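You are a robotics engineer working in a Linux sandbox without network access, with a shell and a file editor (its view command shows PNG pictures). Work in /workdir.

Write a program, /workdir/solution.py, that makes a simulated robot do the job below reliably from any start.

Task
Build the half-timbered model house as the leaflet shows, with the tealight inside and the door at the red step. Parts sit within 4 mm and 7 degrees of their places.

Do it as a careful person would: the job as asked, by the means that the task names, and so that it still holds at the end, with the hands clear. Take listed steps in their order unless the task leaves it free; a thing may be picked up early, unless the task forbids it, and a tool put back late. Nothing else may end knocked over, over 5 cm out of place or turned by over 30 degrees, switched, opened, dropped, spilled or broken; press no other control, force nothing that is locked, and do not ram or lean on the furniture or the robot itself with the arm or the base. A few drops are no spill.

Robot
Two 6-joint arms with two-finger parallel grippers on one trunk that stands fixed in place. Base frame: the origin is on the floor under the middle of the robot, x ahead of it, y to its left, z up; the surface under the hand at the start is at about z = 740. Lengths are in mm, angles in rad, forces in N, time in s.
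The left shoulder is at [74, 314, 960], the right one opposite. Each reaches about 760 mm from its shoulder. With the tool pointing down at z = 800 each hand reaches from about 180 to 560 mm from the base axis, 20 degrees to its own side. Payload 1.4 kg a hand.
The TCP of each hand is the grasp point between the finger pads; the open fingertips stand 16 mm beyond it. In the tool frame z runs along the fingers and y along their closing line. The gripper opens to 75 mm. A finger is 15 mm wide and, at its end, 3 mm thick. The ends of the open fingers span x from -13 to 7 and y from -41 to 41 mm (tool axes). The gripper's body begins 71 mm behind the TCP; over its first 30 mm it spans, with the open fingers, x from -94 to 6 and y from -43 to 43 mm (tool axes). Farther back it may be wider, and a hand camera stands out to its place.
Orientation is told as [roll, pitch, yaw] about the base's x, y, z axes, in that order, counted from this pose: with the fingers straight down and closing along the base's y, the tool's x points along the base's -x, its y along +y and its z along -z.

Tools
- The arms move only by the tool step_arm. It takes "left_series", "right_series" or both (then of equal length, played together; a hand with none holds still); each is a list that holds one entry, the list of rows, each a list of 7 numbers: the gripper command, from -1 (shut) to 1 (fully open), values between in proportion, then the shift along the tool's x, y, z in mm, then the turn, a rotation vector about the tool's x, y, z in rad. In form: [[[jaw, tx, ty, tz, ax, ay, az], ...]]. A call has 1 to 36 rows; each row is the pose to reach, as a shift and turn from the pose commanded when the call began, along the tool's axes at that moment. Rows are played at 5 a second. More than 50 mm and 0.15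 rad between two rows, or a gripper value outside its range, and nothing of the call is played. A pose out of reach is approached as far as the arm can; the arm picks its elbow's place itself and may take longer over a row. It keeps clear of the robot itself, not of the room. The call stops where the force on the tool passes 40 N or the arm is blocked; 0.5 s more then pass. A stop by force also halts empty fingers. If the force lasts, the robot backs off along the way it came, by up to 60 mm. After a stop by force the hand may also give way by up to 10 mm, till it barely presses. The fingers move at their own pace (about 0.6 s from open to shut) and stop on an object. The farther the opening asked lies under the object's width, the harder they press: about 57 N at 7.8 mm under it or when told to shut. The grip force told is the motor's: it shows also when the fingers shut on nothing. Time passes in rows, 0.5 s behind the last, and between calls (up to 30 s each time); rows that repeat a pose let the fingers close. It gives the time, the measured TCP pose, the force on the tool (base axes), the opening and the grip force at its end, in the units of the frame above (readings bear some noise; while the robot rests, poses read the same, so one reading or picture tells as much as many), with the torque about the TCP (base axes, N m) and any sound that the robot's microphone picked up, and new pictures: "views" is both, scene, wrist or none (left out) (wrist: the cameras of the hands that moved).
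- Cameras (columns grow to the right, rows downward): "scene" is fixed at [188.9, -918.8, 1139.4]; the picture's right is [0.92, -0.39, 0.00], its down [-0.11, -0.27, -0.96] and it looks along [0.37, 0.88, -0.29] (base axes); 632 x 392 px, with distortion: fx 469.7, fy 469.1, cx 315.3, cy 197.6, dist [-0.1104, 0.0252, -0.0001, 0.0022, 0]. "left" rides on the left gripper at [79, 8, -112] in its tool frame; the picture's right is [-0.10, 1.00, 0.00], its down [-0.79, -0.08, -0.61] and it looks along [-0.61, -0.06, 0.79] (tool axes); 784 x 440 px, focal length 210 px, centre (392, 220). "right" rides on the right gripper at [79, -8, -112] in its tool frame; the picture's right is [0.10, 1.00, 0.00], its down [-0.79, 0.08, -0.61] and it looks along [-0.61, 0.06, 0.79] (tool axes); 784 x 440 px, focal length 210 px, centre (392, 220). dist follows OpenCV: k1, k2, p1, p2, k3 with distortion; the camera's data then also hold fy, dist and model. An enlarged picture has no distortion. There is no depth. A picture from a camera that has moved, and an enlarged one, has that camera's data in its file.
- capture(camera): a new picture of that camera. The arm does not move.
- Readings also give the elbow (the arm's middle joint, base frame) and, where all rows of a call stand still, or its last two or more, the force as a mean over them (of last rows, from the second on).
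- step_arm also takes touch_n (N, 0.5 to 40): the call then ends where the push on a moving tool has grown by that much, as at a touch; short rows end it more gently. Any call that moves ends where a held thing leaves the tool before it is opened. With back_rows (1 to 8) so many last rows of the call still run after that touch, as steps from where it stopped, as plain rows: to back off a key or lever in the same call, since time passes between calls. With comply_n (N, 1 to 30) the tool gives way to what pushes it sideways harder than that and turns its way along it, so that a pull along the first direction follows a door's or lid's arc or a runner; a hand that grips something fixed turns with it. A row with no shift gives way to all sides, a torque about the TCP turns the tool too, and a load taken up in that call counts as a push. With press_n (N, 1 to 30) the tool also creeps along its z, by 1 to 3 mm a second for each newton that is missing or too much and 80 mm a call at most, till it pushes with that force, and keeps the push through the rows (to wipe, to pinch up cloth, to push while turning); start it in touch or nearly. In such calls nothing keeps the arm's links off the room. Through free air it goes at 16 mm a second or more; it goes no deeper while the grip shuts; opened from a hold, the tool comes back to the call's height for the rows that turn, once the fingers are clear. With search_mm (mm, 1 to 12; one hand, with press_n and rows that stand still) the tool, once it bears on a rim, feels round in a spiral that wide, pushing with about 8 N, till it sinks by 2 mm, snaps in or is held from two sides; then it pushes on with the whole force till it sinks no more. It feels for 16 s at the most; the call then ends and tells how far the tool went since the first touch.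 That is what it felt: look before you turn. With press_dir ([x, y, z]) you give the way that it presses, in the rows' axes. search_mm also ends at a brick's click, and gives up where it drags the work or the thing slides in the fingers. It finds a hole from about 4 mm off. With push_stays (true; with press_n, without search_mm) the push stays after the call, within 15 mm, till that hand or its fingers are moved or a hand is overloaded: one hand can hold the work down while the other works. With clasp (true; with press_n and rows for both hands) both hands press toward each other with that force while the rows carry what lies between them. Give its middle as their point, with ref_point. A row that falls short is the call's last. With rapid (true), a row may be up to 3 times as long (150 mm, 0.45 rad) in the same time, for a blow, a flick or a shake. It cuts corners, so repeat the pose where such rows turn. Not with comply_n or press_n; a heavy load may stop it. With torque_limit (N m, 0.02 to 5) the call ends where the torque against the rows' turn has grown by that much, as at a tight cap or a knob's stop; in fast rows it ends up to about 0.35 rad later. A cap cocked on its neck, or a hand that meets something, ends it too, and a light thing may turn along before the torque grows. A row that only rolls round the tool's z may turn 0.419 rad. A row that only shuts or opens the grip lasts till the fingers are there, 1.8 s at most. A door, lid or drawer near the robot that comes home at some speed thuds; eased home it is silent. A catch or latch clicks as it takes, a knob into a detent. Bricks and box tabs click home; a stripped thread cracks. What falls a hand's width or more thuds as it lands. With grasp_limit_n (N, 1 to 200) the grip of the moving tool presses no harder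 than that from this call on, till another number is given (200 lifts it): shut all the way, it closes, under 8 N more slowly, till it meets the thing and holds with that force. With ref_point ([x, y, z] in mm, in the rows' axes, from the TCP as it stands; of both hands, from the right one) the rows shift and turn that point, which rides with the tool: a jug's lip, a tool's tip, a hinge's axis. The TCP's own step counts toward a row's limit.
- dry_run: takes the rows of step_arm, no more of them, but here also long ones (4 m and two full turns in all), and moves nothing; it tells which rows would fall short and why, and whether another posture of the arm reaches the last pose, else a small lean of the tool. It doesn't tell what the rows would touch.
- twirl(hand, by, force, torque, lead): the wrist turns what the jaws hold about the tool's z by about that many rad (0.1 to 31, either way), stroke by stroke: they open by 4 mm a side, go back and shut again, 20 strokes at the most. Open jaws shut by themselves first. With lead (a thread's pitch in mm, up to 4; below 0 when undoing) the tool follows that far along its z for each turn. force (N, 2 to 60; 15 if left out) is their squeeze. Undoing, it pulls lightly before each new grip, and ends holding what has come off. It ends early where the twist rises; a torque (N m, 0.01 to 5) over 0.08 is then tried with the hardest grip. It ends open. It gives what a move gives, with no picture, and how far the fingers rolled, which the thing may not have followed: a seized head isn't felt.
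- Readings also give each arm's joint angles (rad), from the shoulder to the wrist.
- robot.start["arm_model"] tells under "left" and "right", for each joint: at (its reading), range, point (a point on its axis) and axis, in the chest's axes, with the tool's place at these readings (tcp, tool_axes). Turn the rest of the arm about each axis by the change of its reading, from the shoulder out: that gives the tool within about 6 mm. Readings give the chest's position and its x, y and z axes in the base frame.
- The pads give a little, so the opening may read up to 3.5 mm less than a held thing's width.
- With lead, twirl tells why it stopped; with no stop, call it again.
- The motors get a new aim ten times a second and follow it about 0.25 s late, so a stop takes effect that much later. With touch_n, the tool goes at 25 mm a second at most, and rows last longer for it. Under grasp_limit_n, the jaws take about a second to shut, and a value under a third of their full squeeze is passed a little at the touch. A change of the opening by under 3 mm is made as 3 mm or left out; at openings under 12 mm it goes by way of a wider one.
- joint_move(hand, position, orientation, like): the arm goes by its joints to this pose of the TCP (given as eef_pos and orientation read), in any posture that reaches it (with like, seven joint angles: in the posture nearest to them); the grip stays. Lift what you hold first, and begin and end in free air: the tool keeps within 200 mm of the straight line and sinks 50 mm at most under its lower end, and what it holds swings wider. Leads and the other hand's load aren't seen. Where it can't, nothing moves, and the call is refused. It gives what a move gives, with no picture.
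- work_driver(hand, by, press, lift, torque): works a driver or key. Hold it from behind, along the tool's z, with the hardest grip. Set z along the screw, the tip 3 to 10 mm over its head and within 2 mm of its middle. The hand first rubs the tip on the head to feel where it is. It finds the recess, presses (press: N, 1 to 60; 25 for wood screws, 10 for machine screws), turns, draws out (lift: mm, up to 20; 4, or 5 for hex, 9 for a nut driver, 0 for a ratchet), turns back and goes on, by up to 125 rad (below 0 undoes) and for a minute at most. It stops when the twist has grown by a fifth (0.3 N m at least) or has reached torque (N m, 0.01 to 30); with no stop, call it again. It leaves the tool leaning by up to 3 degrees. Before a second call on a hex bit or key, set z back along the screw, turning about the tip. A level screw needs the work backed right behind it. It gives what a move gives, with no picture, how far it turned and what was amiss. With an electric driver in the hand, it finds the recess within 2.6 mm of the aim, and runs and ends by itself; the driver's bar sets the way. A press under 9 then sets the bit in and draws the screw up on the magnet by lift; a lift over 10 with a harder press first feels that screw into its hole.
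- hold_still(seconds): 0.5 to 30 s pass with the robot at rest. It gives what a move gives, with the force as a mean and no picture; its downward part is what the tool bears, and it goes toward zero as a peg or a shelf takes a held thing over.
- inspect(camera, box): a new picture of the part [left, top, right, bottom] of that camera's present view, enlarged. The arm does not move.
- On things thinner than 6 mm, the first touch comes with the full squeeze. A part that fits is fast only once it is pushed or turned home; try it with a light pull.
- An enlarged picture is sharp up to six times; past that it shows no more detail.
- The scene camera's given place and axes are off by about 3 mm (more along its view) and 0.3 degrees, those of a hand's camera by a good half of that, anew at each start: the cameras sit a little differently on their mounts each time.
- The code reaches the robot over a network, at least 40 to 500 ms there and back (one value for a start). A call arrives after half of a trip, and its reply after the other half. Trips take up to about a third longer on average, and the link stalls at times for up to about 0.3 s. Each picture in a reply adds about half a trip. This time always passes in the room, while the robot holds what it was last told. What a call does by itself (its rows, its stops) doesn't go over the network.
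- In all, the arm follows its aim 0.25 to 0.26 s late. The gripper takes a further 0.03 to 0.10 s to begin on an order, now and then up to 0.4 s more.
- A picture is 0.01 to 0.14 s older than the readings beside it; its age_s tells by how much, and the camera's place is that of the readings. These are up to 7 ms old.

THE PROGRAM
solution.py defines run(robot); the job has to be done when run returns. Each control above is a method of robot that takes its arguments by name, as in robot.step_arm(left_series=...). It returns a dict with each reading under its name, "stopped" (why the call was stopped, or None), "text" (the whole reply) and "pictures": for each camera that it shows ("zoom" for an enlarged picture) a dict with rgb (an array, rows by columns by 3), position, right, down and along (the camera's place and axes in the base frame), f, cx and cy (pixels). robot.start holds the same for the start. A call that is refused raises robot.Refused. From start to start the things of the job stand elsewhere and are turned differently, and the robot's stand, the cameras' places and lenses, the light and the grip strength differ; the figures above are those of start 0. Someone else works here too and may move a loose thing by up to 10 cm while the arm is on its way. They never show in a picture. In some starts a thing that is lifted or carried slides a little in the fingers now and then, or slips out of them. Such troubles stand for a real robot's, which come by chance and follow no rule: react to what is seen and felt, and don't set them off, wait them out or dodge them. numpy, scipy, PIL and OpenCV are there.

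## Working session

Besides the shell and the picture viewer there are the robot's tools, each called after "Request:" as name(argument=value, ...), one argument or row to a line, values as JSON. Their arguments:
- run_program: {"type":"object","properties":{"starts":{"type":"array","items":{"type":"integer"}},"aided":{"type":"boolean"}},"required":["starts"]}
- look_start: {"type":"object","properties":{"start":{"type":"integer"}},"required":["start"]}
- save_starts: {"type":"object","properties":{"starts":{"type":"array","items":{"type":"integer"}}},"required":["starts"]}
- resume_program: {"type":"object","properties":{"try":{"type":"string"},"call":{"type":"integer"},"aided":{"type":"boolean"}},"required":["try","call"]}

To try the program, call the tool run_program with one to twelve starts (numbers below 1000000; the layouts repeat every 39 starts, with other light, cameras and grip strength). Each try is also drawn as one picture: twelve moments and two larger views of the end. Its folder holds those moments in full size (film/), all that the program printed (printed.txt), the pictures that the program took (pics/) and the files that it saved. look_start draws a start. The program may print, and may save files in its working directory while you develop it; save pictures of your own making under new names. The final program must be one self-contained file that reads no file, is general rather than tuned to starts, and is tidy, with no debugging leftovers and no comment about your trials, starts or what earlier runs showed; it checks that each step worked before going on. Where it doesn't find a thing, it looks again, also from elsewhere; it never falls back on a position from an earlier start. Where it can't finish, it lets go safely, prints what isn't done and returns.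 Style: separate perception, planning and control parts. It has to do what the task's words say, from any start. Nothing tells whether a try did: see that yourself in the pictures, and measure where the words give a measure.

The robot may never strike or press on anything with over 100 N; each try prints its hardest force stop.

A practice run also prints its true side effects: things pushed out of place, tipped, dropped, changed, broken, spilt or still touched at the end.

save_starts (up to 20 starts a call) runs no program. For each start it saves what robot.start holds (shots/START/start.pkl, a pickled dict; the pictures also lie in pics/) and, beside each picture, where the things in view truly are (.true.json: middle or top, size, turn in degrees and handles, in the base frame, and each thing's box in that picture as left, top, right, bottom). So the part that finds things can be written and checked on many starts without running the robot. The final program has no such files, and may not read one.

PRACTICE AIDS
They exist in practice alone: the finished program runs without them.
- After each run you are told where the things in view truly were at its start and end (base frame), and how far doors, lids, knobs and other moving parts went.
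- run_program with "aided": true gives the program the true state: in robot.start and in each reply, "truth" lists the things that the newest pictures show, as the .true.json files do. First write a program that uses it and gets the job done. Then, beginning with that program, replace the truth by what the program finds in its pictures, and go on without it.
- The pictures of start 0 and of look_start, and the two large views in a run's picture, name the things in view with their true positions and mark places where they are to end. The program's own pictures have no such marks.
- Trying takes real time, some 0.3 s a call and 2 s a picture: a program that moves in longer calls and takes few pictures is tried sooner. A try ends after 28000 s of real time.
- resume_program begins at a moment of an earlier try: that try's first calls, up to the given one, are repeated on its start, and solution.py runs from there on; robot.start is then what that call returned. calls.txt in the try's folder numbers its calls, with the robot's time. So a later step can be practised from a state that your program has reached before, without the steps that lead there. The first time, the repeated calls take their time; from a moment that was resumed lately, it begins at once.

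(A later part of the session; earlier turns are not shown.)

```bash
cd /workdir && cat src/70_skills.py && cat src/65_crew.py && cat src/60_control.py
```

```text
# ======================================================================
# Control: shoving a thing, taking a part, and setting it into its place
# ======================================================================

GENTLE_GRIP, FULL_GRIP = 15, 200
DABS = 15
DAB_DEPTH = 3.8
MOST_TRIM = np.array([2.5, 2.5, 0.03])


class Insertion:
    """Lowers a held part into its seat, dabbing until it finds the way in."""

    def __init__(self, crew, hand, thing, goal):
        self.world, self.arm, self.thing, self.goal = crew.world, crew.arms[hand], thing, goal
        self.way_in = np.r_[ENTRY_SHIFTS.get(thing.kind, (0, 0)), 0.0] if goal.final else np.zeros(3)
        self.aside, self.trim = self.way_in, np.zeros(3)  # in x, y and yaw: where it aims, and what the arm needs on top
        self.lag = 2.3  # so far the part stays over its command on the way down
        self.misses, self.jams, self.rng = 0, 0, crew.rng

    @property
    def offset(self):
        return inverse(self.world.seat_pose(self.thing.kind, self.goal)) @ self.thing.pose

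    @property
    def height(self):
        return self.offset[2, 3]

    @property
    def foot(self):
        return apply(self.thing.place, (0, 0, self.thing.kind.hull.low[2]))

    def tool_at(self, height):
        x, y, yaw = self.aside + self.trim
        return self.world.seat_pose(self.thing.kind, self.goal) @ flat_pose(x, y, height, yaw) @ inverse(self.thing.place)

    def hover(self, height, **options):
        self.arm.settle(self.tool_at(height), self.foot, **options)

    def lower(self, heights, force=0.0):
        forces = np.outer(np.linspace(0, force, len(heights)), -self.goal.pose[:3, 2])
        self.arm.press([self.tool_at(height - self.lag) for height in heights], forces, self.foot)
        self.world.loosen(self.thing, between_pads(self.thing, 0.3, 0.4 * DEG))
        for touched in self.world.carriers(self.thing.kind):
            self.world.loosen(touched, spread(0.15, 0.15, 0, 0.15 * DEG, 0.15 * DEG, 0.1 * DEG))
        self.world.loosen(self.goal.support, sliding(self.goal.support, 0.2, 0.1 * DEG))

    @property
    def leniency(self):
        """A shallow seat can't be told from its rim for sure, so each miss makes the bounds wider."""
        return min(0.3 * self.misses, 1.5) * (self.goal.depth < 5)

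    def is_past(self, rim):
        return self.height < rim - 1.3 + self.leniency

    def is_astray(self):
        return abs(self.offset[0, 3]) > SIDE_PLAY.get(self.thing.kind, np.inf)

    def aim_anew(self):
        self.misses += 1
        self.trim *= self.misses % 5 > 0
        self.aside = self.way_in + self.rng.uniform(-1, 1, 3) * (1, 1, 0.008) * min(0.3 * (self.misses - 1), 1.6)

    def learn_from_miss(self, rim):
        """Makes up for how the arm strayed in a dab that met the rim, and aims a little elsewhere."""
        miss = np.r_[self.offset[:2, 3], yaw_of(self.offset)] - self.aside
        self.trim = np.clip(self.trim - 0.4 * np.clip(miss, -MOST_TRIM, MOST_TRIM), -MOST_TRIM, MOST_TRIM)
        self.lag = min(self.lag + 0.7 * max(self.height - rim - 0.8, 0), 5.5)
        self.aim_anew()

    def dab(self, rim):
        """Comes down lightly on a rim; tells whether the part went past it."""
        top, bottom = np.clip(self.height, rim, rim + 2) + 3 + self.lag, max(rim - DAB_DEPTH, -1.0)
        self.lower(np.r_[top, top, top, np.linspace(top, bottom, 9)[1:], bottom, bottom])
        return self.is_past(rim)

    def sink(self):
        """Follows the guides down; tells whether the part is near enough home to be let go."""
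        stride, force = 5.0, 0.0
        while self.height > 1.5 and force < 4 and not self.is_astray():
            before = self.height
            self.lower(np.linspace(before, max(before - stride, -1.0), 7)[1:], force)
            if self.height < before - min(0.3 * stride, 0.5 * before):
                stride = 16.0
            elif self.height > self.goal.depth - 3 and force >= 1.5 * self.jams:
                self.jams += 1
                break
            else:
                stride, force = 5.0, force + 1.5
        if self.height > min(0.35 * self.goal.depth + 0.6, 7) + self.leniency or self.is_astray():
            return False
        self.aside = self.aside - 1.2 * self.way_in
        self.lower(np.linspace(self.height, -1.0, 6), 0.7)
        return True


class Builder:
    def __init__(self, crew, lookout):
        self.crew, self.lookout, self.world, self.arms = crew, lookout, crew.world, crew.arms
        self.gripped = 0.0  # the opening at which the fingers last met a part

    def check_place(self, hand, thing, must_show):
        before = thing.pose
        there = self.lookout.locate(hand, thing)
        if there is False or must_show and not there:
            raise Missing(base_of(thing))
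        distance, angle = offset_between(thing.kind, thing.pose, before)
        if distance > 14 or angle > 10 * DEG:
            raise Trouble(f"the {base_of(thing).kind.name} stands elsewhere now")

    def reach_for(self, hand, thing, station, approach):
        """Brings the tool to a pose that is given in a thing's frame."""
        arm, way = self.arms[hand], approach.corners[-1]
        if thing.support not in self.world.hands:
            self.crew.make_way_for(hand)
        self.crew.go_to(hand, joints_for(shifted(thing.pose @ station, way), hand.side), approach.opening)
        self.check_place(hand, thing, True)
        above = shifted(thing.pose @ station, way)
        with self.crew.way_out(hand, above):
            arm.glide(above, shifted(thing.pose @ station, unit(way) * 6))
            self.check_place(hand, thing, False)
            arm.settle(thing.pose @ station, within=2.0, tries=2)

    def shove(self, shove):
        """Pushes a thing over the table with the shut fingers, and looks where it has got to."""
        hand, thing, arm = shove.hand, shove.thing, self.arms[shove.hand]
        self.reach_for(hand, thing, shifted(shove.tools[0], 5 * UP), shove.approach)
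        first = thing.pose
        tools = first @ shove.tools
        with contextlib.suppress(Trouble):
            if shove.drags:
                arm.drag(tools, shove.tip)
            else:
                arm.push(tools, shove.tip, 0.6 * thing.kind.weight, min(0.6 * thing.kind.weight, 1.5))
        arm.relax()
        start, end, tip = (apply(tool, shove.tip) for tool in (tools[0], tools[-1], hand.pose))
        share = np.clip((tip - start) @ (end - start) / ((end - start) @ (end - start)), 0, 1.3)
        self.world.reset(thing, None, first @ blend(np.eye(4), shove.path[-1], share), sliding(thing, 4, 4 * DEG, 0.3))
        apart = shifted(hand.pose, 6 * UP if shove.drags else 3 * UP + SHOVE_GAP * unit((tools[-2] - tools[-1])[:3, 3]))
        arm.glide(apart, shifted(apart, shove.retreat.corners[-1]))
        if not self.lookout.locate(hand, thing, (12, 14 * DEG)):
            self.lookout.search(thing)
        if gap(thing.pose, first)[0] < 0.2 * gap(shove.path[-1], np.eye(4))[0]:
            thing.futile.add((hand, shove.contact))

    def grip(self, thing, taking):
        """Shuts the fingers on a part."""
        hand, arm = taking.hand, self.arms[taking.hand]
        self.reach_for(hand, thing, taking.station, taking.approach)
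        arm.set_jaw(0, grasp_limit_n=GENTLE_GRIP if thing.kind is TEALIGHT else FULL_GRIP)
        if not max(taking.width - 5.5, 1.0) < hand.opening < taking.width + 3:
            arm.set_jaw(taking.approach.opening)
            arm.glide(shifted(hand.pose, taking.approach.corners[-1]))
            self.world.loosen(base_of(thing), sliding(base_of(thing), 4, 4 * DEG))
            raise Missing(thing)
        if isinstance(thing.support, Thing):
            self.world.loosen(thing.support, sliding(thing.support, 1.0, 0.5 * DEG))
        self.world.hand_over(thing, hand)
        self.centre_in_hand(thing, taking)
        self.gripped = hand.opening

    def take(self, thing, taking):
        """Grips a part and lifts it into free air."""
        hand = taking.hand
        thing.haunts, thing.fumbles = [Goal(thing.support, thing.place, guided_depth(thing))] * (thing.support is not None), 0
        self.grip(thing, taking)
        lift = [shifted(hand.pose, corner) for corner in taking.lift.corners]
        with self.crew.way_out(hand, lift[-1]):
            self.arms[hand].glide(*lift)
        self.check_grip(hand)

    def pass_on(self, thing, handing):
        """Holds a part out for the other hand, and lets go once that has it."""
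        giver, arm = thing.support, self.arms[thing.support]
        self.crew.go_to(giver, joints_for(handing.held_out, giver.side))
        self.check_grip(giver)
        self.grip(thing, handing)
        arm.set_jaw(handing.retreat.opening)
        arm.glide(shifted(giver.pose, handing.retreat.corners[-1]))

    def centre_in_hand(self, thing, taking):
        """The closing fingers have centred the part and set it square between them."""
        slack = gap(taking.grip, taking.station)[1] > 1e-3
        if slack:
            thing.place = inverse(taking.grip) @ taking.station @ thing.place
        self.world.loosen(thing, between_pads(thing, 2.5 if slack else 0.7, (4 if slack else 1) * DEG, 5, 5 * DEG))
        information = np.linalg.inv(between_pads(thing, 300, 3, 0.3, 0.5 * DEG))
        self.world.absorb(thing, taking.hand, inverse(taking.grip), information)

    def has_grip(self, hand):
        return max(self.gripped - 5.0, 1.0) < hand.opening < self.gripped + 5.0

    def check_grip(self, hand):
        if not self.has_grip(hand):
            raise Trouble(f"the {self.crew.held(hand).kind.name} has left the fingers")

    def set_down(self, thing, setting):
        """Carries a held part to its goal and lets it go there."""
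        hand, goal, arm = setting.hand, setting.goal, self.arms[setting.hand]
        thing.haunts, thing.fumbles = [goal] * (goal.support is not None) + thing.haunts[-1:], thing.fumbles + 1
        self.crew.make_way_for(hand)
        self.crew.go_to(hand, joints_for(shifted(goal.pose @ inverse(thing.place), setting.entry.corners[-1]), hand.side))
        self.check_grip(hand)
        if goal.support is not None:
            self.crew.post_watcher(hand, thing, setting)
        self.lookout.sight_work(hand, thing, goal, False)
        if np.any(np.greater(gap(inverse(thing.place), setting.grip), (9, 7 * DEG))):
            raise Trouble(f"the {thing.kind.name} has shifted in the fingers")
        with self.crew.way_out(hand, *(shifted(goal.pose @ inverse(thing.place), corner) for corner in setting.entry.corners)):
            if goal.support is None:
                self.lay_down(hand, goal.pose @ inverse(thing.place))
            else:
                self.insert(hand, thing, goal, setting.entry)
        arm.relax()
        arm.set_jaw(setting.retreat.opening)
        self.world.hand_over(thing, goal.support)
        arm.glide(shifted(hand.pose, setting.retreat.corners[-1]))
        if goal.support is None:
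            level = rot_z(yaw_of(thing.pose @ inverse(goal.pose))) @ goal.pose[:3, :3]
            self.world.reset(thing, None, pose((*thing.pose[:2, 3], goal.pose[2, 3]), level), sliding(thing, 2, 2 * DEG, 0.3))
        else:
            self.lookout.confirm(hand, thing, goal)

    def lay_down(self, hand, tool):
        self.arms[hand].settle(shifted(tool, 2 * ENTRY_GAP * UP), tries=1)
        self.arms[hand].press(shifted(tool, np.outer(np.linspace(2, -3.3, 7), UP)), np.outer(np.linspace(0, 0.5, 7), -UP))

    def insert(self, hand, thing, goal, entry):
        insertion, rims = Insertion(self.crew, hand, thing, goal), [goal.depth]
        if goal.depth > 50 and np.hypot(*np.subtract(*entry.corners)[:2]) < 1:
            rims = [*PEG_TOPS, goal.depth]
        elif goal.depth > 50:
            self.arms[hand].settle(shifted(insertion.tool_at(0), entry.corners[-1]), insertion.foot, 1.5)
        insertion.hover(rims[0] + 2 * ENTRY_GAP, tries=1)
        missed = None
        for _ in range(DABS + len(rims)):
            self.lookout.sight_work(hand, thing, goal, True)
            self.check_grip(hand)
            if missed is not None:
                insertion.learn_from_miss(missed)
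            rim = next((each for each in rims if not insertion.is_past(each)), goal.depth)
            missed = None if insertion.dab(rim) else rim
            if missed is None and rim == goal.depth:
                if insertion.sink():
                    return
                insertion.aim_anew()
                if insertion.height < rim - 6:
                    self.arms[hand].glide(insertion.tool_at(rim + ENTRY_GAP))
        raise Trouble(f"the {thing.kind.name} doesn't go into its place")
# ======================================================================
# Control: both arms, and their ways through free air
# ======================================================================


class Crew:
    def __init__(self, robot):
        self.world = world = World()
        self.arms = {hand: Arm(robot, world, hand) for hand in map(world.add_hand, ("left", "right"))}
        self.cameras = {hand: Camera(arm) for hand, arm in self.arms.items()}
        self.planner, self.rng = Planner(world), np.random.default_rng(1)

    def held(self, hand):
        return next(iter(self.world.riders(hand)), None)

    def cover(self, hand, opening=None):
        """Points that stand for the hand and what it holds."""
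        movers = hand_bodies(hand.opening) + ([] if opening is None else hand_bodies(opening)[:2])
        return cover_of(movers + [(thing.kind.hull, thing.place) for thing in self.world.riders(hand)])

    def go_to(self, hand, joints, opening=None):
        room = self.planner.room(hand, other_joints=[self.world.other(hand).joints])
        corners, dip = room.route(hand.joints, joints, self.cover(hand, opening), self.rng)
        if dip > TRAVEL_GAP / 2:
            raise Trouble(f"the {hand.name} arm has no clear way")
        self.arms[hand].travel(corners, opening)

    def step_aside(self, hand):
        """Sends a hand to where it waits and watches."""
        if np.abs(hand.joints - self.planner.waiting[hand]).max() > 0.1:
            self.go_to(hand, self.planner.waiting[hand], None if self.held(hand) else FULL_OPENING)

    def make_way_for(self, hand):
        """Has the other hand step aside; if this one is in its way, this one goes first."""
        try:
            self.step_aside(self.world.other(hand))
        except Trouble:
            self.step_aside(hand)
            self.step_aside(self.world.other(hand))

    def post_watcher(self, hand, thing, setting):
        """Has the other hand look at a held part's goal from the side that this hand's camera can't see."""
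        watcher, goal = self.world.other(hand), setting.goal
        tool = goal.pose @ inverse(thing.place)
        postures = [hand.joints] + [joints_for(each, hand.side) for each in (tool, shifted(tool, setting.retreat.corners[-1]))]
        room = self.planner.room(watcher, other_joints=postures)
        screens = [Body(each.kind.hull, each.pose) for each in self.world.riders(goal.support)]
        screens += [Body(shape, shifted(tool, goal.depth * goal.way_out) @ inner) for shape, inner in hand_bodies(hand.opening)[2:]]
        points = apply(shifted(goal.pose, (goal.depth + ENTRY_GAP) * goal.way_out), self.rng.choice(thing.kind.hull.cover, 10))
        joints = watching_joints(room, points, tool[:3, 1], screens, self.rng)
        if joints is not None:
            with contextlib.suppress(Trouble):
                self.go_to(watcher, joints)

    def choose_waiting(self, house):
        for hand in self.world.hands:
            joints = waiting_joints(self.planner.room(hand), house, np.random.default_rng(0))
            self.planner.waiting[hand] = self.planner.waiting[hand] if joints is None else joints

    @staticmethod
    @contextlib.contextmanager
    def noting_snags(hand, tool):
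        """After trouble with a pose of the tool, plans prefer other poses."""
        try:
            yield
        except Trouble:
            hand.snags.append(tool)
            raise

    @contextlib.contextmanager
    def way_out(self, hand, *tools):
        """On trouble in close quarters, the hand backs out through these poses."""
        try:
            yield
        except Trouble:
            with contextlib.suppress(Trouble):
                self.arms[hand].glide(*tools)
            raise
# ======================================================================
# Control: moving the soft arms along planned ways
# ======================================================================

ROW_SHIFT, ROW_TURN, MOST_ROWS = 44.0, 0.13, 36
STIFFNESS = np.array([76.0, 80.0, 70.0, 10.5, 10.0, 10.0]) * 1000  # N mm for one rad
FRICTION = np.array([4.5, 15.0, 9.0, 5.0, 9.0, 8.0]) / 1000  # how far a joint lags its command
SHAKE = np.array([6.0, 16.0, -13.0, 8.0, 10.0, 8.0]) / 1000  # just frees every joint
DYING_SHAKE = np.array([2.2, -2.0, 1.8, -1.6, 1.4, -1.2, 1.0, 0.0])[:, None] * SHAKE
STRAIGHT_ELBOW = 0.34
STRETCHED = 0.8  # from this angle of the shoulder on, the arm swings for a while after a move
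HARDEST_PUSH, DRAG_PRESS = 14.0, 4.5


class Trouble(Exception):
    """A step didn't go as planned."""


class Missing(Trouble):
    def __init__(self, thing):
        super().__init__(f"the {thing.kind.name} isn't where it was")
        self.thing = thing


def read_pose(reply, name):
    return pose(reply[name + "_eef_pos"], Rotation.from_euler("xyz", reply[name + "_orientation"]).as_matrix() @ FINGERS_DOWN)


def paced(path, side, pace):
    """Picks rows from a dense path of joint angles, easing in and out; at pace 1 they are the longest allowed."""
    tools = forward(path, side)
    shifts = np.linalg.norm(np.diff(tools[:, :3, 3], axis=0), axis=1)
    turns = np.linalg.norm(np.diff(tools[:, :3, :3], axis=0), axis=(1, 2)) * ROOT_HALF
    effort = np.r_[0, np.cumsum(np.maximum(shifts / ROW_SHIFT, turns / ROW_TURN) + 1e-9)]
    for count in itertools.count(1):
        steps = np.minimum(pace, 0.35 * np.minimum(np.arange(1, count + 1), np.arange(count, 0, -1)))
        if steps.sum() >= effort[-1]:
            marks = np.cumsum(steps) / steps.sum() * effort[-1]
            return np.stack([np.interp(marks, effort, column) for column in path.T], 1)


def against_friction(start, rows):
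    """Leads each joint by its lag, in the direction in which it is about to move."""
    before, after = np.vstack([start, start, rows])[:len(rows)], np.vstack([rows, rows[-1], rows[-1]])[2:]
    return rows + FRICTION * np.clip((after - before) / (0.3 * FRICTION), -1, 1)


def push_lead(joints, side, force, point=(0, 0, 0)):
    """How far the commands have to lead the joints for a point on the tool to push with a force."""
    lever = forward(joints, side)[:3, :3] @ point
    return tool_jacobian(joints, side).T @ np.r_[force, np.cross(lever, force)] / STIFFNESS


class Arm:
    """Commands one arm. Rows are joint angles as the motors read them; poses are true ones."""

    def __init__(self, robot, world, hand):
        self.robot, self.world, self.hand = robot, world, hand
        self.command, self.command_known, self.resting = None, False, True
        self.jaw, self.support = FULL_OPENING, 0.4 * UP  # the force that makes up for the arm's sag
        self.take_in(robot.start)

    def take_in(self, reply):
        name = self.hand.name
        self.posture = reply[name + "_joint angles"]
        self.world.take_readings(self.hand, joints_for(read_pose(reply, name), self.hand.side), reply[name + "_width"])

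    def take_command(self):
        """Makes the present pose the commanded one, from which all rows count."""
        self.command = forward(self.hand.read_joints, self.hand.side)
        angles = Rotation.from_matrix(self.command[:3, :3] @ FINGERS_DOWN).as_euler("xyz")
        with contextlib.suppress(self.robot.Refused):
            self.take_in(self.robot.joint_move(hand=self.hand.name, position=self.command[:3, 3].tolist(),
                                               orientation=angles.tolist(), like=self.posture))
            self.command_known = True

    def send(self, tools, jaws, **options):
        """Has the tool go through poses as they are read, in as few calls as the limits allow."""
        while tools:
            series, last = [], self.command
            while tools and len(series) < MOST_ROWS and gap(self.command, last)[1] < 2.4:
                share = 1 / max(1.0, *np.divide(gap(last, tools[0]), (49.0, 0.147)))
                self.jaw = jaws[0] if share < 1 else jaws.pop(0)
                last = blend(last, tools[0], share) if share < 1 else tools.pop(0)
                series.append([float(2 * self.jaw / FULL_OPENING - 1), *pose_twist(inverse(self.command) @ last).tolist()])
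            try:
                reply = self.robot.step_arm(**{self.hand.name + "_series": [series]}, **options)
            except self.robot.Refused as refusal:
                raise Trouble(f"a move of the {self.hand.name} arm was refused: {refusal}") from None
            self.command = last
            self.take_in(reply)
            self.resting = self.hand.joints[1] < STRETCHED and np.linalg.norm(reply[self.hand.name + "_force"]) < 4
            if reply["stopped"] or "out of reach" in reply["text"]:
                self.command, self.command_known = read_pose(reply, self.hand.name), False
                raise Trouble(f"the {self.hand.name} arm stopped: {reply['stopped'] or 'out of reach'}")

    def come_to_rest(self):
        """Waits till the arm has stopped swinging, since a picture is older than its readings."""
        for _ in range(6):
            if not self.resting:
                before = self.hand.pose
                self.take_in(self.robot.hold_still(seconds=0.5))
                self.resting = gap(before, self.hand.pose)[0] < 1.0

    def play(self, rows, jaws=None):
        if not self.command_known:
            self.take_command()
        side, force = self.hand.side, self.support + UP * sum(thing.kind.weight for thing in self.world.riders(self.hand))
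        rows = np.array([row + push_lead(row, side, force) for row in rows])
        rows[:, 2] = np.maximum(rows[:, 2], STRAIGHT_ELBOW)
        self.send(list(forward(rows, side)), [self.jaw] * len(rows) if jaws is None else jaws)

    def rows_for(self, tools):
        rows = self.hand.reading_for(joints_for(tools, self.hand.side))
        if joint_room(rows).min() < -0.05:
            raise Trouble(f"the {self.hand.name} arm can't reach that far")
        return rows

    def travel(self, corners, opening=None):
        """Follows a path of true joint angles through free air."""
        path = np.vstack([np.linspace(a, b, 40) for a, b in zip(corners, corners[1:])])
        rows = paced(self.hand.reading_for(path), self.hand.side, 1.0)
        rows = np.vstack([against_friction(self.hand.read_joints, rows), rows[-1]])
        half = len(rows) // 2
        self.play(rows, [self.jaw] * half + [self.jaw if opening is None else opening] * (len(rows) - half))

    def straight_rows(self, tools, pace):
        rows, at = [], self.hand.pose
        for tool in tools:
            path = self.rows_for(np.array([blend(at, tool, share) for share in np.linspace(0, 1, 12)]))
            rows.append(against_friction(path[0], paced(path, self.hand.side, pace)))
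            at = tool
        return np.vstack(rows), path[-1]

    def glide(self, *tools, pace=0.35):
        """Moves the tool along straight lines."""
        rows, end = self.straight_rows(tools, pace)
        self.play(np.vstack([rows, rows[-1], end]))

    def settle(self, tool, point=(0, 0, 0), within=1.0, pace=0.35, tries=3):
        """Brings a point on the tool to rest at its place, shaking the joints free of their friction."""
        rows, end = self.straight_rows([tool], pace)
        for attempt in range(tries):
            lead_in = rows if attempt == 0 and gap(self.hand.pose, tool)[0] > 6 else np.zeros((0, 6))
            self.play(np.vstack([lead_in, end + DYING_SHAKE]))
            miss = apply(tool, point) - apply(self.hand.pose, point)
            self.support = np.clip(self.support + 0.05 * miss.clip(-3, 3), -2, 2)
            if np.linalg.norm(miss) < within:
                break

    def press(self, tools, forces, point=(0, 0, 0)):
        """Goes through poses and pushes, one for each row, with shaking joints."""
        rows = self.rows_for(np.array(tools)) + [push_lead(self.hand.joints, self.hand.side, force, point) for force in forces]
        self.play(np.vstack([rows + 1.3 * SHAKE * (-1.0) ** np.arange(len(rows))[:, None], rows[-1]]))

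    def push(self, tools, tip, force, down):
        """Pushes a load along a path with a point of the tool, and fits the force to how far that lags."""
        self.press([blend(self.hand.pose, tools[0], share) for share in (0.3, 0.6, 0.9, 1, 1)],
                   np.outer([0, 0.2, 0.5, 0.8, 1], -down * UP), tip)
        applied = 0.0
        for before, tool in zip(tools, tools[1:]):
            way = unit((tool - before)[:3, 3] * (1, 1, 0))
            shares = np.linspace(0, 1, 4 + int(abs(force - applied) / 2))[1:]
            self.press([blend(before, tool, share) for share in shares],
                       np.outer(applied + shares * (force - applied), way) - down * UP, tip)
            lag = (apply(tool, tip) - apply(self.hand.pose, tip)) @ way
            applied, force = force, np.clip(force + 0.08 * np.clip(lag, -15, 15), 0, HARDEST_PUSH)

    def drag(self, tools, tip):
        """Presses a point of the tool on a thing and draws it along a path, briskly so that the point doesn't creep."""
        self.press([blend(self.hand.pose, tools[0], share) for share in (0.3, 0.6, 0.9, 1, 1, 1)],
                   np.outer([0, 0.2, 0.4, 0.6, 0.8, 1], -DRAG_PRESS * UP), tip)
        first, *path = self.rows_for(tools[::2])
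        force = DRAG_PRESS * (0.5 * unit((tools[-1] - tools[0])[:3, 3] * (1, 1, 0)) - UP)
        rows = against_friction(first, np.array(path)) + [push_lead(row, self.hand.side, force, tip) for row in path]
        self.play(np.vstack([rows, rows[-1]]))

    def relax(self):
        self.play([self.hand.read_joints] * 2)

    def set_jaw(self, opening, **options):
        """Opens or shuts the fingers while the arm stays as it is."""
        self.send([self.command] * 2, [opening] * 2, **options)
```

```bash
cd /workdir && (dev/all.sh $(seq 0 19) > /tmp/pall_a.txt 2>&1; dev/all.sh $(seq 20 38) > /tmp/pall_b.txt 2>&1) > /dev/null 2>&1 &
cd /workdir && cat dev/hook.py && cat dev/all.sh
```

```text
# ---------------- development only: logging ----------------
import pickle as _pickle, time as _time, traceback as _tb, os as _os, builtins as _bi
class _P(_pickle.Pickler):
    def persistent_id(s,o): return o.name if isinstance(o,Kind) else '#'+o.__name__ if isinstance(o,type) and o.__module__==Kind.__module__ else None
class _Dev: t=0.0; n=0; pics=0; calls=[]; builder=None; out=None; snap=True; truth=None; said=[]
def _tr(*a):
    _Dev.out.write(f'{_Dev.t:6.1f} c{_Dev.n:<4d}'+' '.join(str(x) for x in a)+'\n'); _Dev.out.flush()
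def print(*a): _tr('PRINT',*a); _Dev.said.append(f'{_Dev.t:.0f}s '+' '.join(map(str,a)))
def _v(x,d=1): return '['+' '.join(f'{a:.{d}f}' for a in x)+']'
def _tw(T): t=pose_twist(T); return _v(t[:3])+_v(t[3:]/DEG)
def _f(p): return '(%.0f,%.0f,%.0f y%.0f)'%(*p[:3,3],yaw_of(p)/DEG)
class _Proxy:
    def __init__(s,r): s._r=r; s.start=r.start; s.Refused=r.Refused
    def __getattr__(s,name):
        def call(**k):
            try: r=getattr(s._r,name)(**k)
            except s.Refused as e: _tr('REFUSED',name,e); raise
            _Dev.n+=1; _Dev.t=r.get('time_s',_Dev.t)
            if r.get('truth'): _Dev.truth=r['truth']
            if r.get('stopped'): _tr('STOPPED',r['stopped'])
            snd=[l for l in r.get('text','').split('\n') if 'sound' in l.lower() or 'heard' in l.lower()]
            if snd: _tr('SOUND',snd)
            if name=='inspect': _Dev.last=r['pictures']['zoom']
            _Dev.calls.append(dict(n=_Dev.n,name=name,args=k,reply={a:b for a,b in r.items() if a!='pictures'}))
            return r
        return call
def _wrap(cls,name,before=None,after=None):
    f=getattr(cls,name)
    def g(*a,**k):
        if before: before(*a,**k)
        r=f(*a,**k)
        if after: after(r,*a,**k)
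        return r
    setattr(cls,name,g)
def _snap(v,c,box):
    _Dev.pics+=1
    if _Dev.snap:
        _os.makedirs('snap',exist_ok=True); d=dict(_Dev.last); d['rgb']=cv2.imencode('.png',d['rgb'],[cv2.IMWRITE_PNG_COMPRESSION,1])[1]
        with open(f'snap/{_Dev.n:04d}.pkl','wb') as f: _P(f).dump((c.world,c.hand.name,d,_Dev.truth))
    _tr('  view',c.hand.name,f'zoom {v.picture.f/210:.1f}')
_wrap(Camera,'view',after=_snap)
_wrap(Arm,'send',after=lambda r,a,*x,**k:_Dev.calls[-1].update(side=a.hand.name,command=joints_for(a.command,a.hand.side),read=a.hand.read_joints,true=a.hand.joints,sag=a.support))
def _fit(fit,s,v,t,cov=None,alone=False):
    if _Dev.job.planner.ground is not None:
        _tr(f'    fit {t.kind.name} q{fit.quality:.2f} n{fit.count}',_tw(inverse(t.pose)@v.hand.camera.pose@fit.place),'' if cov is None else 'wide','alone'*alone)
_wrap(Sight,'fit',after=_fit)
_wrap(World,'odds_of_move',after=lambda r,w,t,*a:r>30 and _tr(f'    ODDS {t.kind.name} {r:.0f}'))
_wrap(Arm,'settle',after=lambda r,a,tool,point=(0,0,0),*x,**k:_tr('  settle miss',_v(apply(a.hand.pose,point)-apply(tool,point)),_v(rot_log(a.hand.pose[:3,:3]@tool[:3,:3].T)/DEG),'sag',_v(a.support)))
def _pressed(r,a,tools,force,point=(0,0,0)):
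    rep=_Dev.calls[-1]['reply']; _Dev.calls[-1]['press']=force
    if not _Dev.job.crew.held(a.hand): _tr('  push',_v(force[-1]),'miss',_v(apply(a.hand.pose,point)-apply(tools[-1],point)),_v(rot_log(a.hand.pose[:3,:3]@tools[-1][:3,:3].T)/DEG,0),'F',rep[a.hand.name+'_force'])
_wrap(Arm,'press',after=_pressed)
_wrap(Insertion,'lower',after=lambda r,i,h,f=0:_tr('  press',len(h),f'to {h[-1]:.1f} f{f}',_tw(i.offset),'aim',_v(i.aside[:2]),_v(i.trim[:2]),'w',i.arm.hand.opening))
_wrap(Arm,'set_jaw',after=lambda r,a,o,**k:_tr('  jaw',f'{o:.0f} ->',a.hand.opening,'grip',_Dev.calls[-1]['reply'].get(a.hand.name+'_grasp_force')))
_wrap(Arm,'glide',after=lambda r,a,*t,**k:_tr('  glide miss',_v(a.hand.pose[:3,3]-t[-1][:3,3]),'w',a.hand.opening))
_wrap(Arm,'travel',after=lambda r,a,c,*x,**k:_tr('  travel',a.hand.name,len(c),_v(a.hand.pose[:3,3],0),'w',a.hand.opening))
_wrap(Room,'route',after=lambda r,*a:r[1]>0 and _tr('  ROUTE DIP %.0f'%r[1]))
_wrap(Job,'__init__',after=lambda r,b,robot:setattr(_Dev,'job',b))
def _dump(name):
    j=_Dev.job; g=j.planner.ground; o,g.outlooks=g.outlooks,[]
    with open(name,'wb') as f: _P(f).dump((j.world,g))
    g.outlooks=o
def _surveyed(r,b):
    _tr('SURVEY',*[t.kind.name[:6]+_f(t.pose) for t in b.world.things if t.support is None]); _dump('world.pkl')
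_wrap(Lookout,'survey',after=_surveyed)
_wrap(Lookout,'search',before=lambda l,t,*a:_tr('SEARCH',t.kind.name,_f(t.pose)),after=lambda r,l,t,*a:_tr('FOUND',t.kind.name,_f(t.pose),'up',_v(t.pose[2,:3])))
def _sh(b,s): _Dev.meant=s.thing.pose@s.path[-1]; _tr('SHOVE',s.thing.kind.name,s.hand.name,_f(s.thing.pose),'->',_f(_Dev.meant),f'lean {np.arccos(-s.tools[0][2,2])/DEG:.0f}')
_wrap(Builder,'shove',before=_sh,after=lambda r,b,s:_tr('SHOVED',_f(s.thing.pose),'off',_v((s.thing.pose-_Dev.meant)[:2,3],0),'%.0f'%(yaw_of(inverse(_Dev.meant)@s.thing.pose)/DEG)))
_wrap(Builder,'take',before=lambda b,t,k:_tr('TAKE',t.kind.name,k.hand.name,_f(t.pose),f'cost {k.cost:.1f} lean {np.arccos(-(t.pose@k.station)[2,2])/DEG:.0f} slack {gap(k.grip,k.station)[1]/DEG:.0f}','grip',_v(apply(k.grip,(0,0,PAD))),f'cpu {_time.process_time():.0f}'))
_wrap(Builder,'pass_on',before=lambda b,t,k:_tr('TAKE OVER',t.kind.name,k.hand.name,_f(k.held_out),f'cost {k.cost:.1f}','grip',_v(apply(k.grip,(0,0,PAD)))))
_wrap(Builder,'set_down',before=lambda b,t,s:_tr('SET',t.kind.name,_f(s.goal.pose),f'cost {s.cost:.1f} lean {np.arccos(-(s.goal.pose@inverse(t.place))[2,2])/DEG:.0f}','' if s.goal.final else 'REST'),after=lambda r,b,t,s:_tr('DONE',t.kind.name,_tw(inverse(s.goal.pose)@t.pose)))
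_wrap(Lookout,'sight_work',after=lambda r,b,h,t,g,*a:_tr('  work',_tw(inverse(b.world.seat_pose(t.kind,g))@t.pose),'seat',_v((inverse(g.pose)@b.world.seat_pose(t.kind,g))[:2,3]),'sd',_v(np.sqrt(np.diag(b.world.doubt(t,g.support)))*[1,1,1,57,57,57],2)))
def _state(j,*a):
    """the state before each move, for resume_program"""
    _os.makedirs('state',exist_ok=True); g=j.planner.ground; o,g.outlooks=g.outlooks,[]
    arms={h.name:{k:v for k,v in vars(a).items() if k not in('robot','world','hand')} for h,a in j.crew.arms.items()}
    cams={h.name:(c.mount,c.full.f,c.full.centre,c.full.size) for h,c in j.crew.cameras.items()}
    with open(f'state/{_Dev.n:04d}.pkl','wb') as f: _P(f).dump((j.world,g if _Dev.ground_saved!=len(o) else None,j.planner.waiting,arms,cams))
    _Dev.ground_saved=len(o); g.outlooks=o
_Dev.ground_saved=False
_wrap(Job,'attempt',before=_state)
_run=run
def run(robot):
    _Dev.out=open('trace.txt','w')
    try: _run(_Proxy(robot))
    except Exception: _tr(_tb.format_exc()); _Dev.said.append(_tb.format_exc()[-400:])
    finally:
        _pickle.dump(_Dev.calls,open('calls.pkl','wb'))
        _tr('END'); _bi.print(f'built {sum(t.built for t in _Dev.job.world.things)} t {_Dev.t:.0f} pics {_Dev.pics} cpu {_time.process_time():.0f}',' | '.join(_Dev.said).replace('Setback: the ','')[-330:])
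#!/bin/bash
# dev/all.sh N...: planning dry runs, only the notable items
cd /workdir; a=(); b=(); i=0; for s in "$@"; do ((i++%2)) && b+=($s) || a+=($s); done
(python3 dev/plan.py ${a[@]} - > /tmp/pa.txt 2>&1 & python3 dev/plan.py ${b[@]} - > /tmp/pb.txt 2>&1; wait)
cat /tmp/pa.txt /tmp/pb.txt | sort -n | sed -E 's/ [a-z]{2}[LR][0-3]( |$)/ /g;s/ [a-z]{2}[LR][0-3]( |$)/ /g;s/ [a-z]{2}[LR][0-3]( |$)/ /g;s/ [0-9.]+s \|/ |/' | cut -c1-220
```

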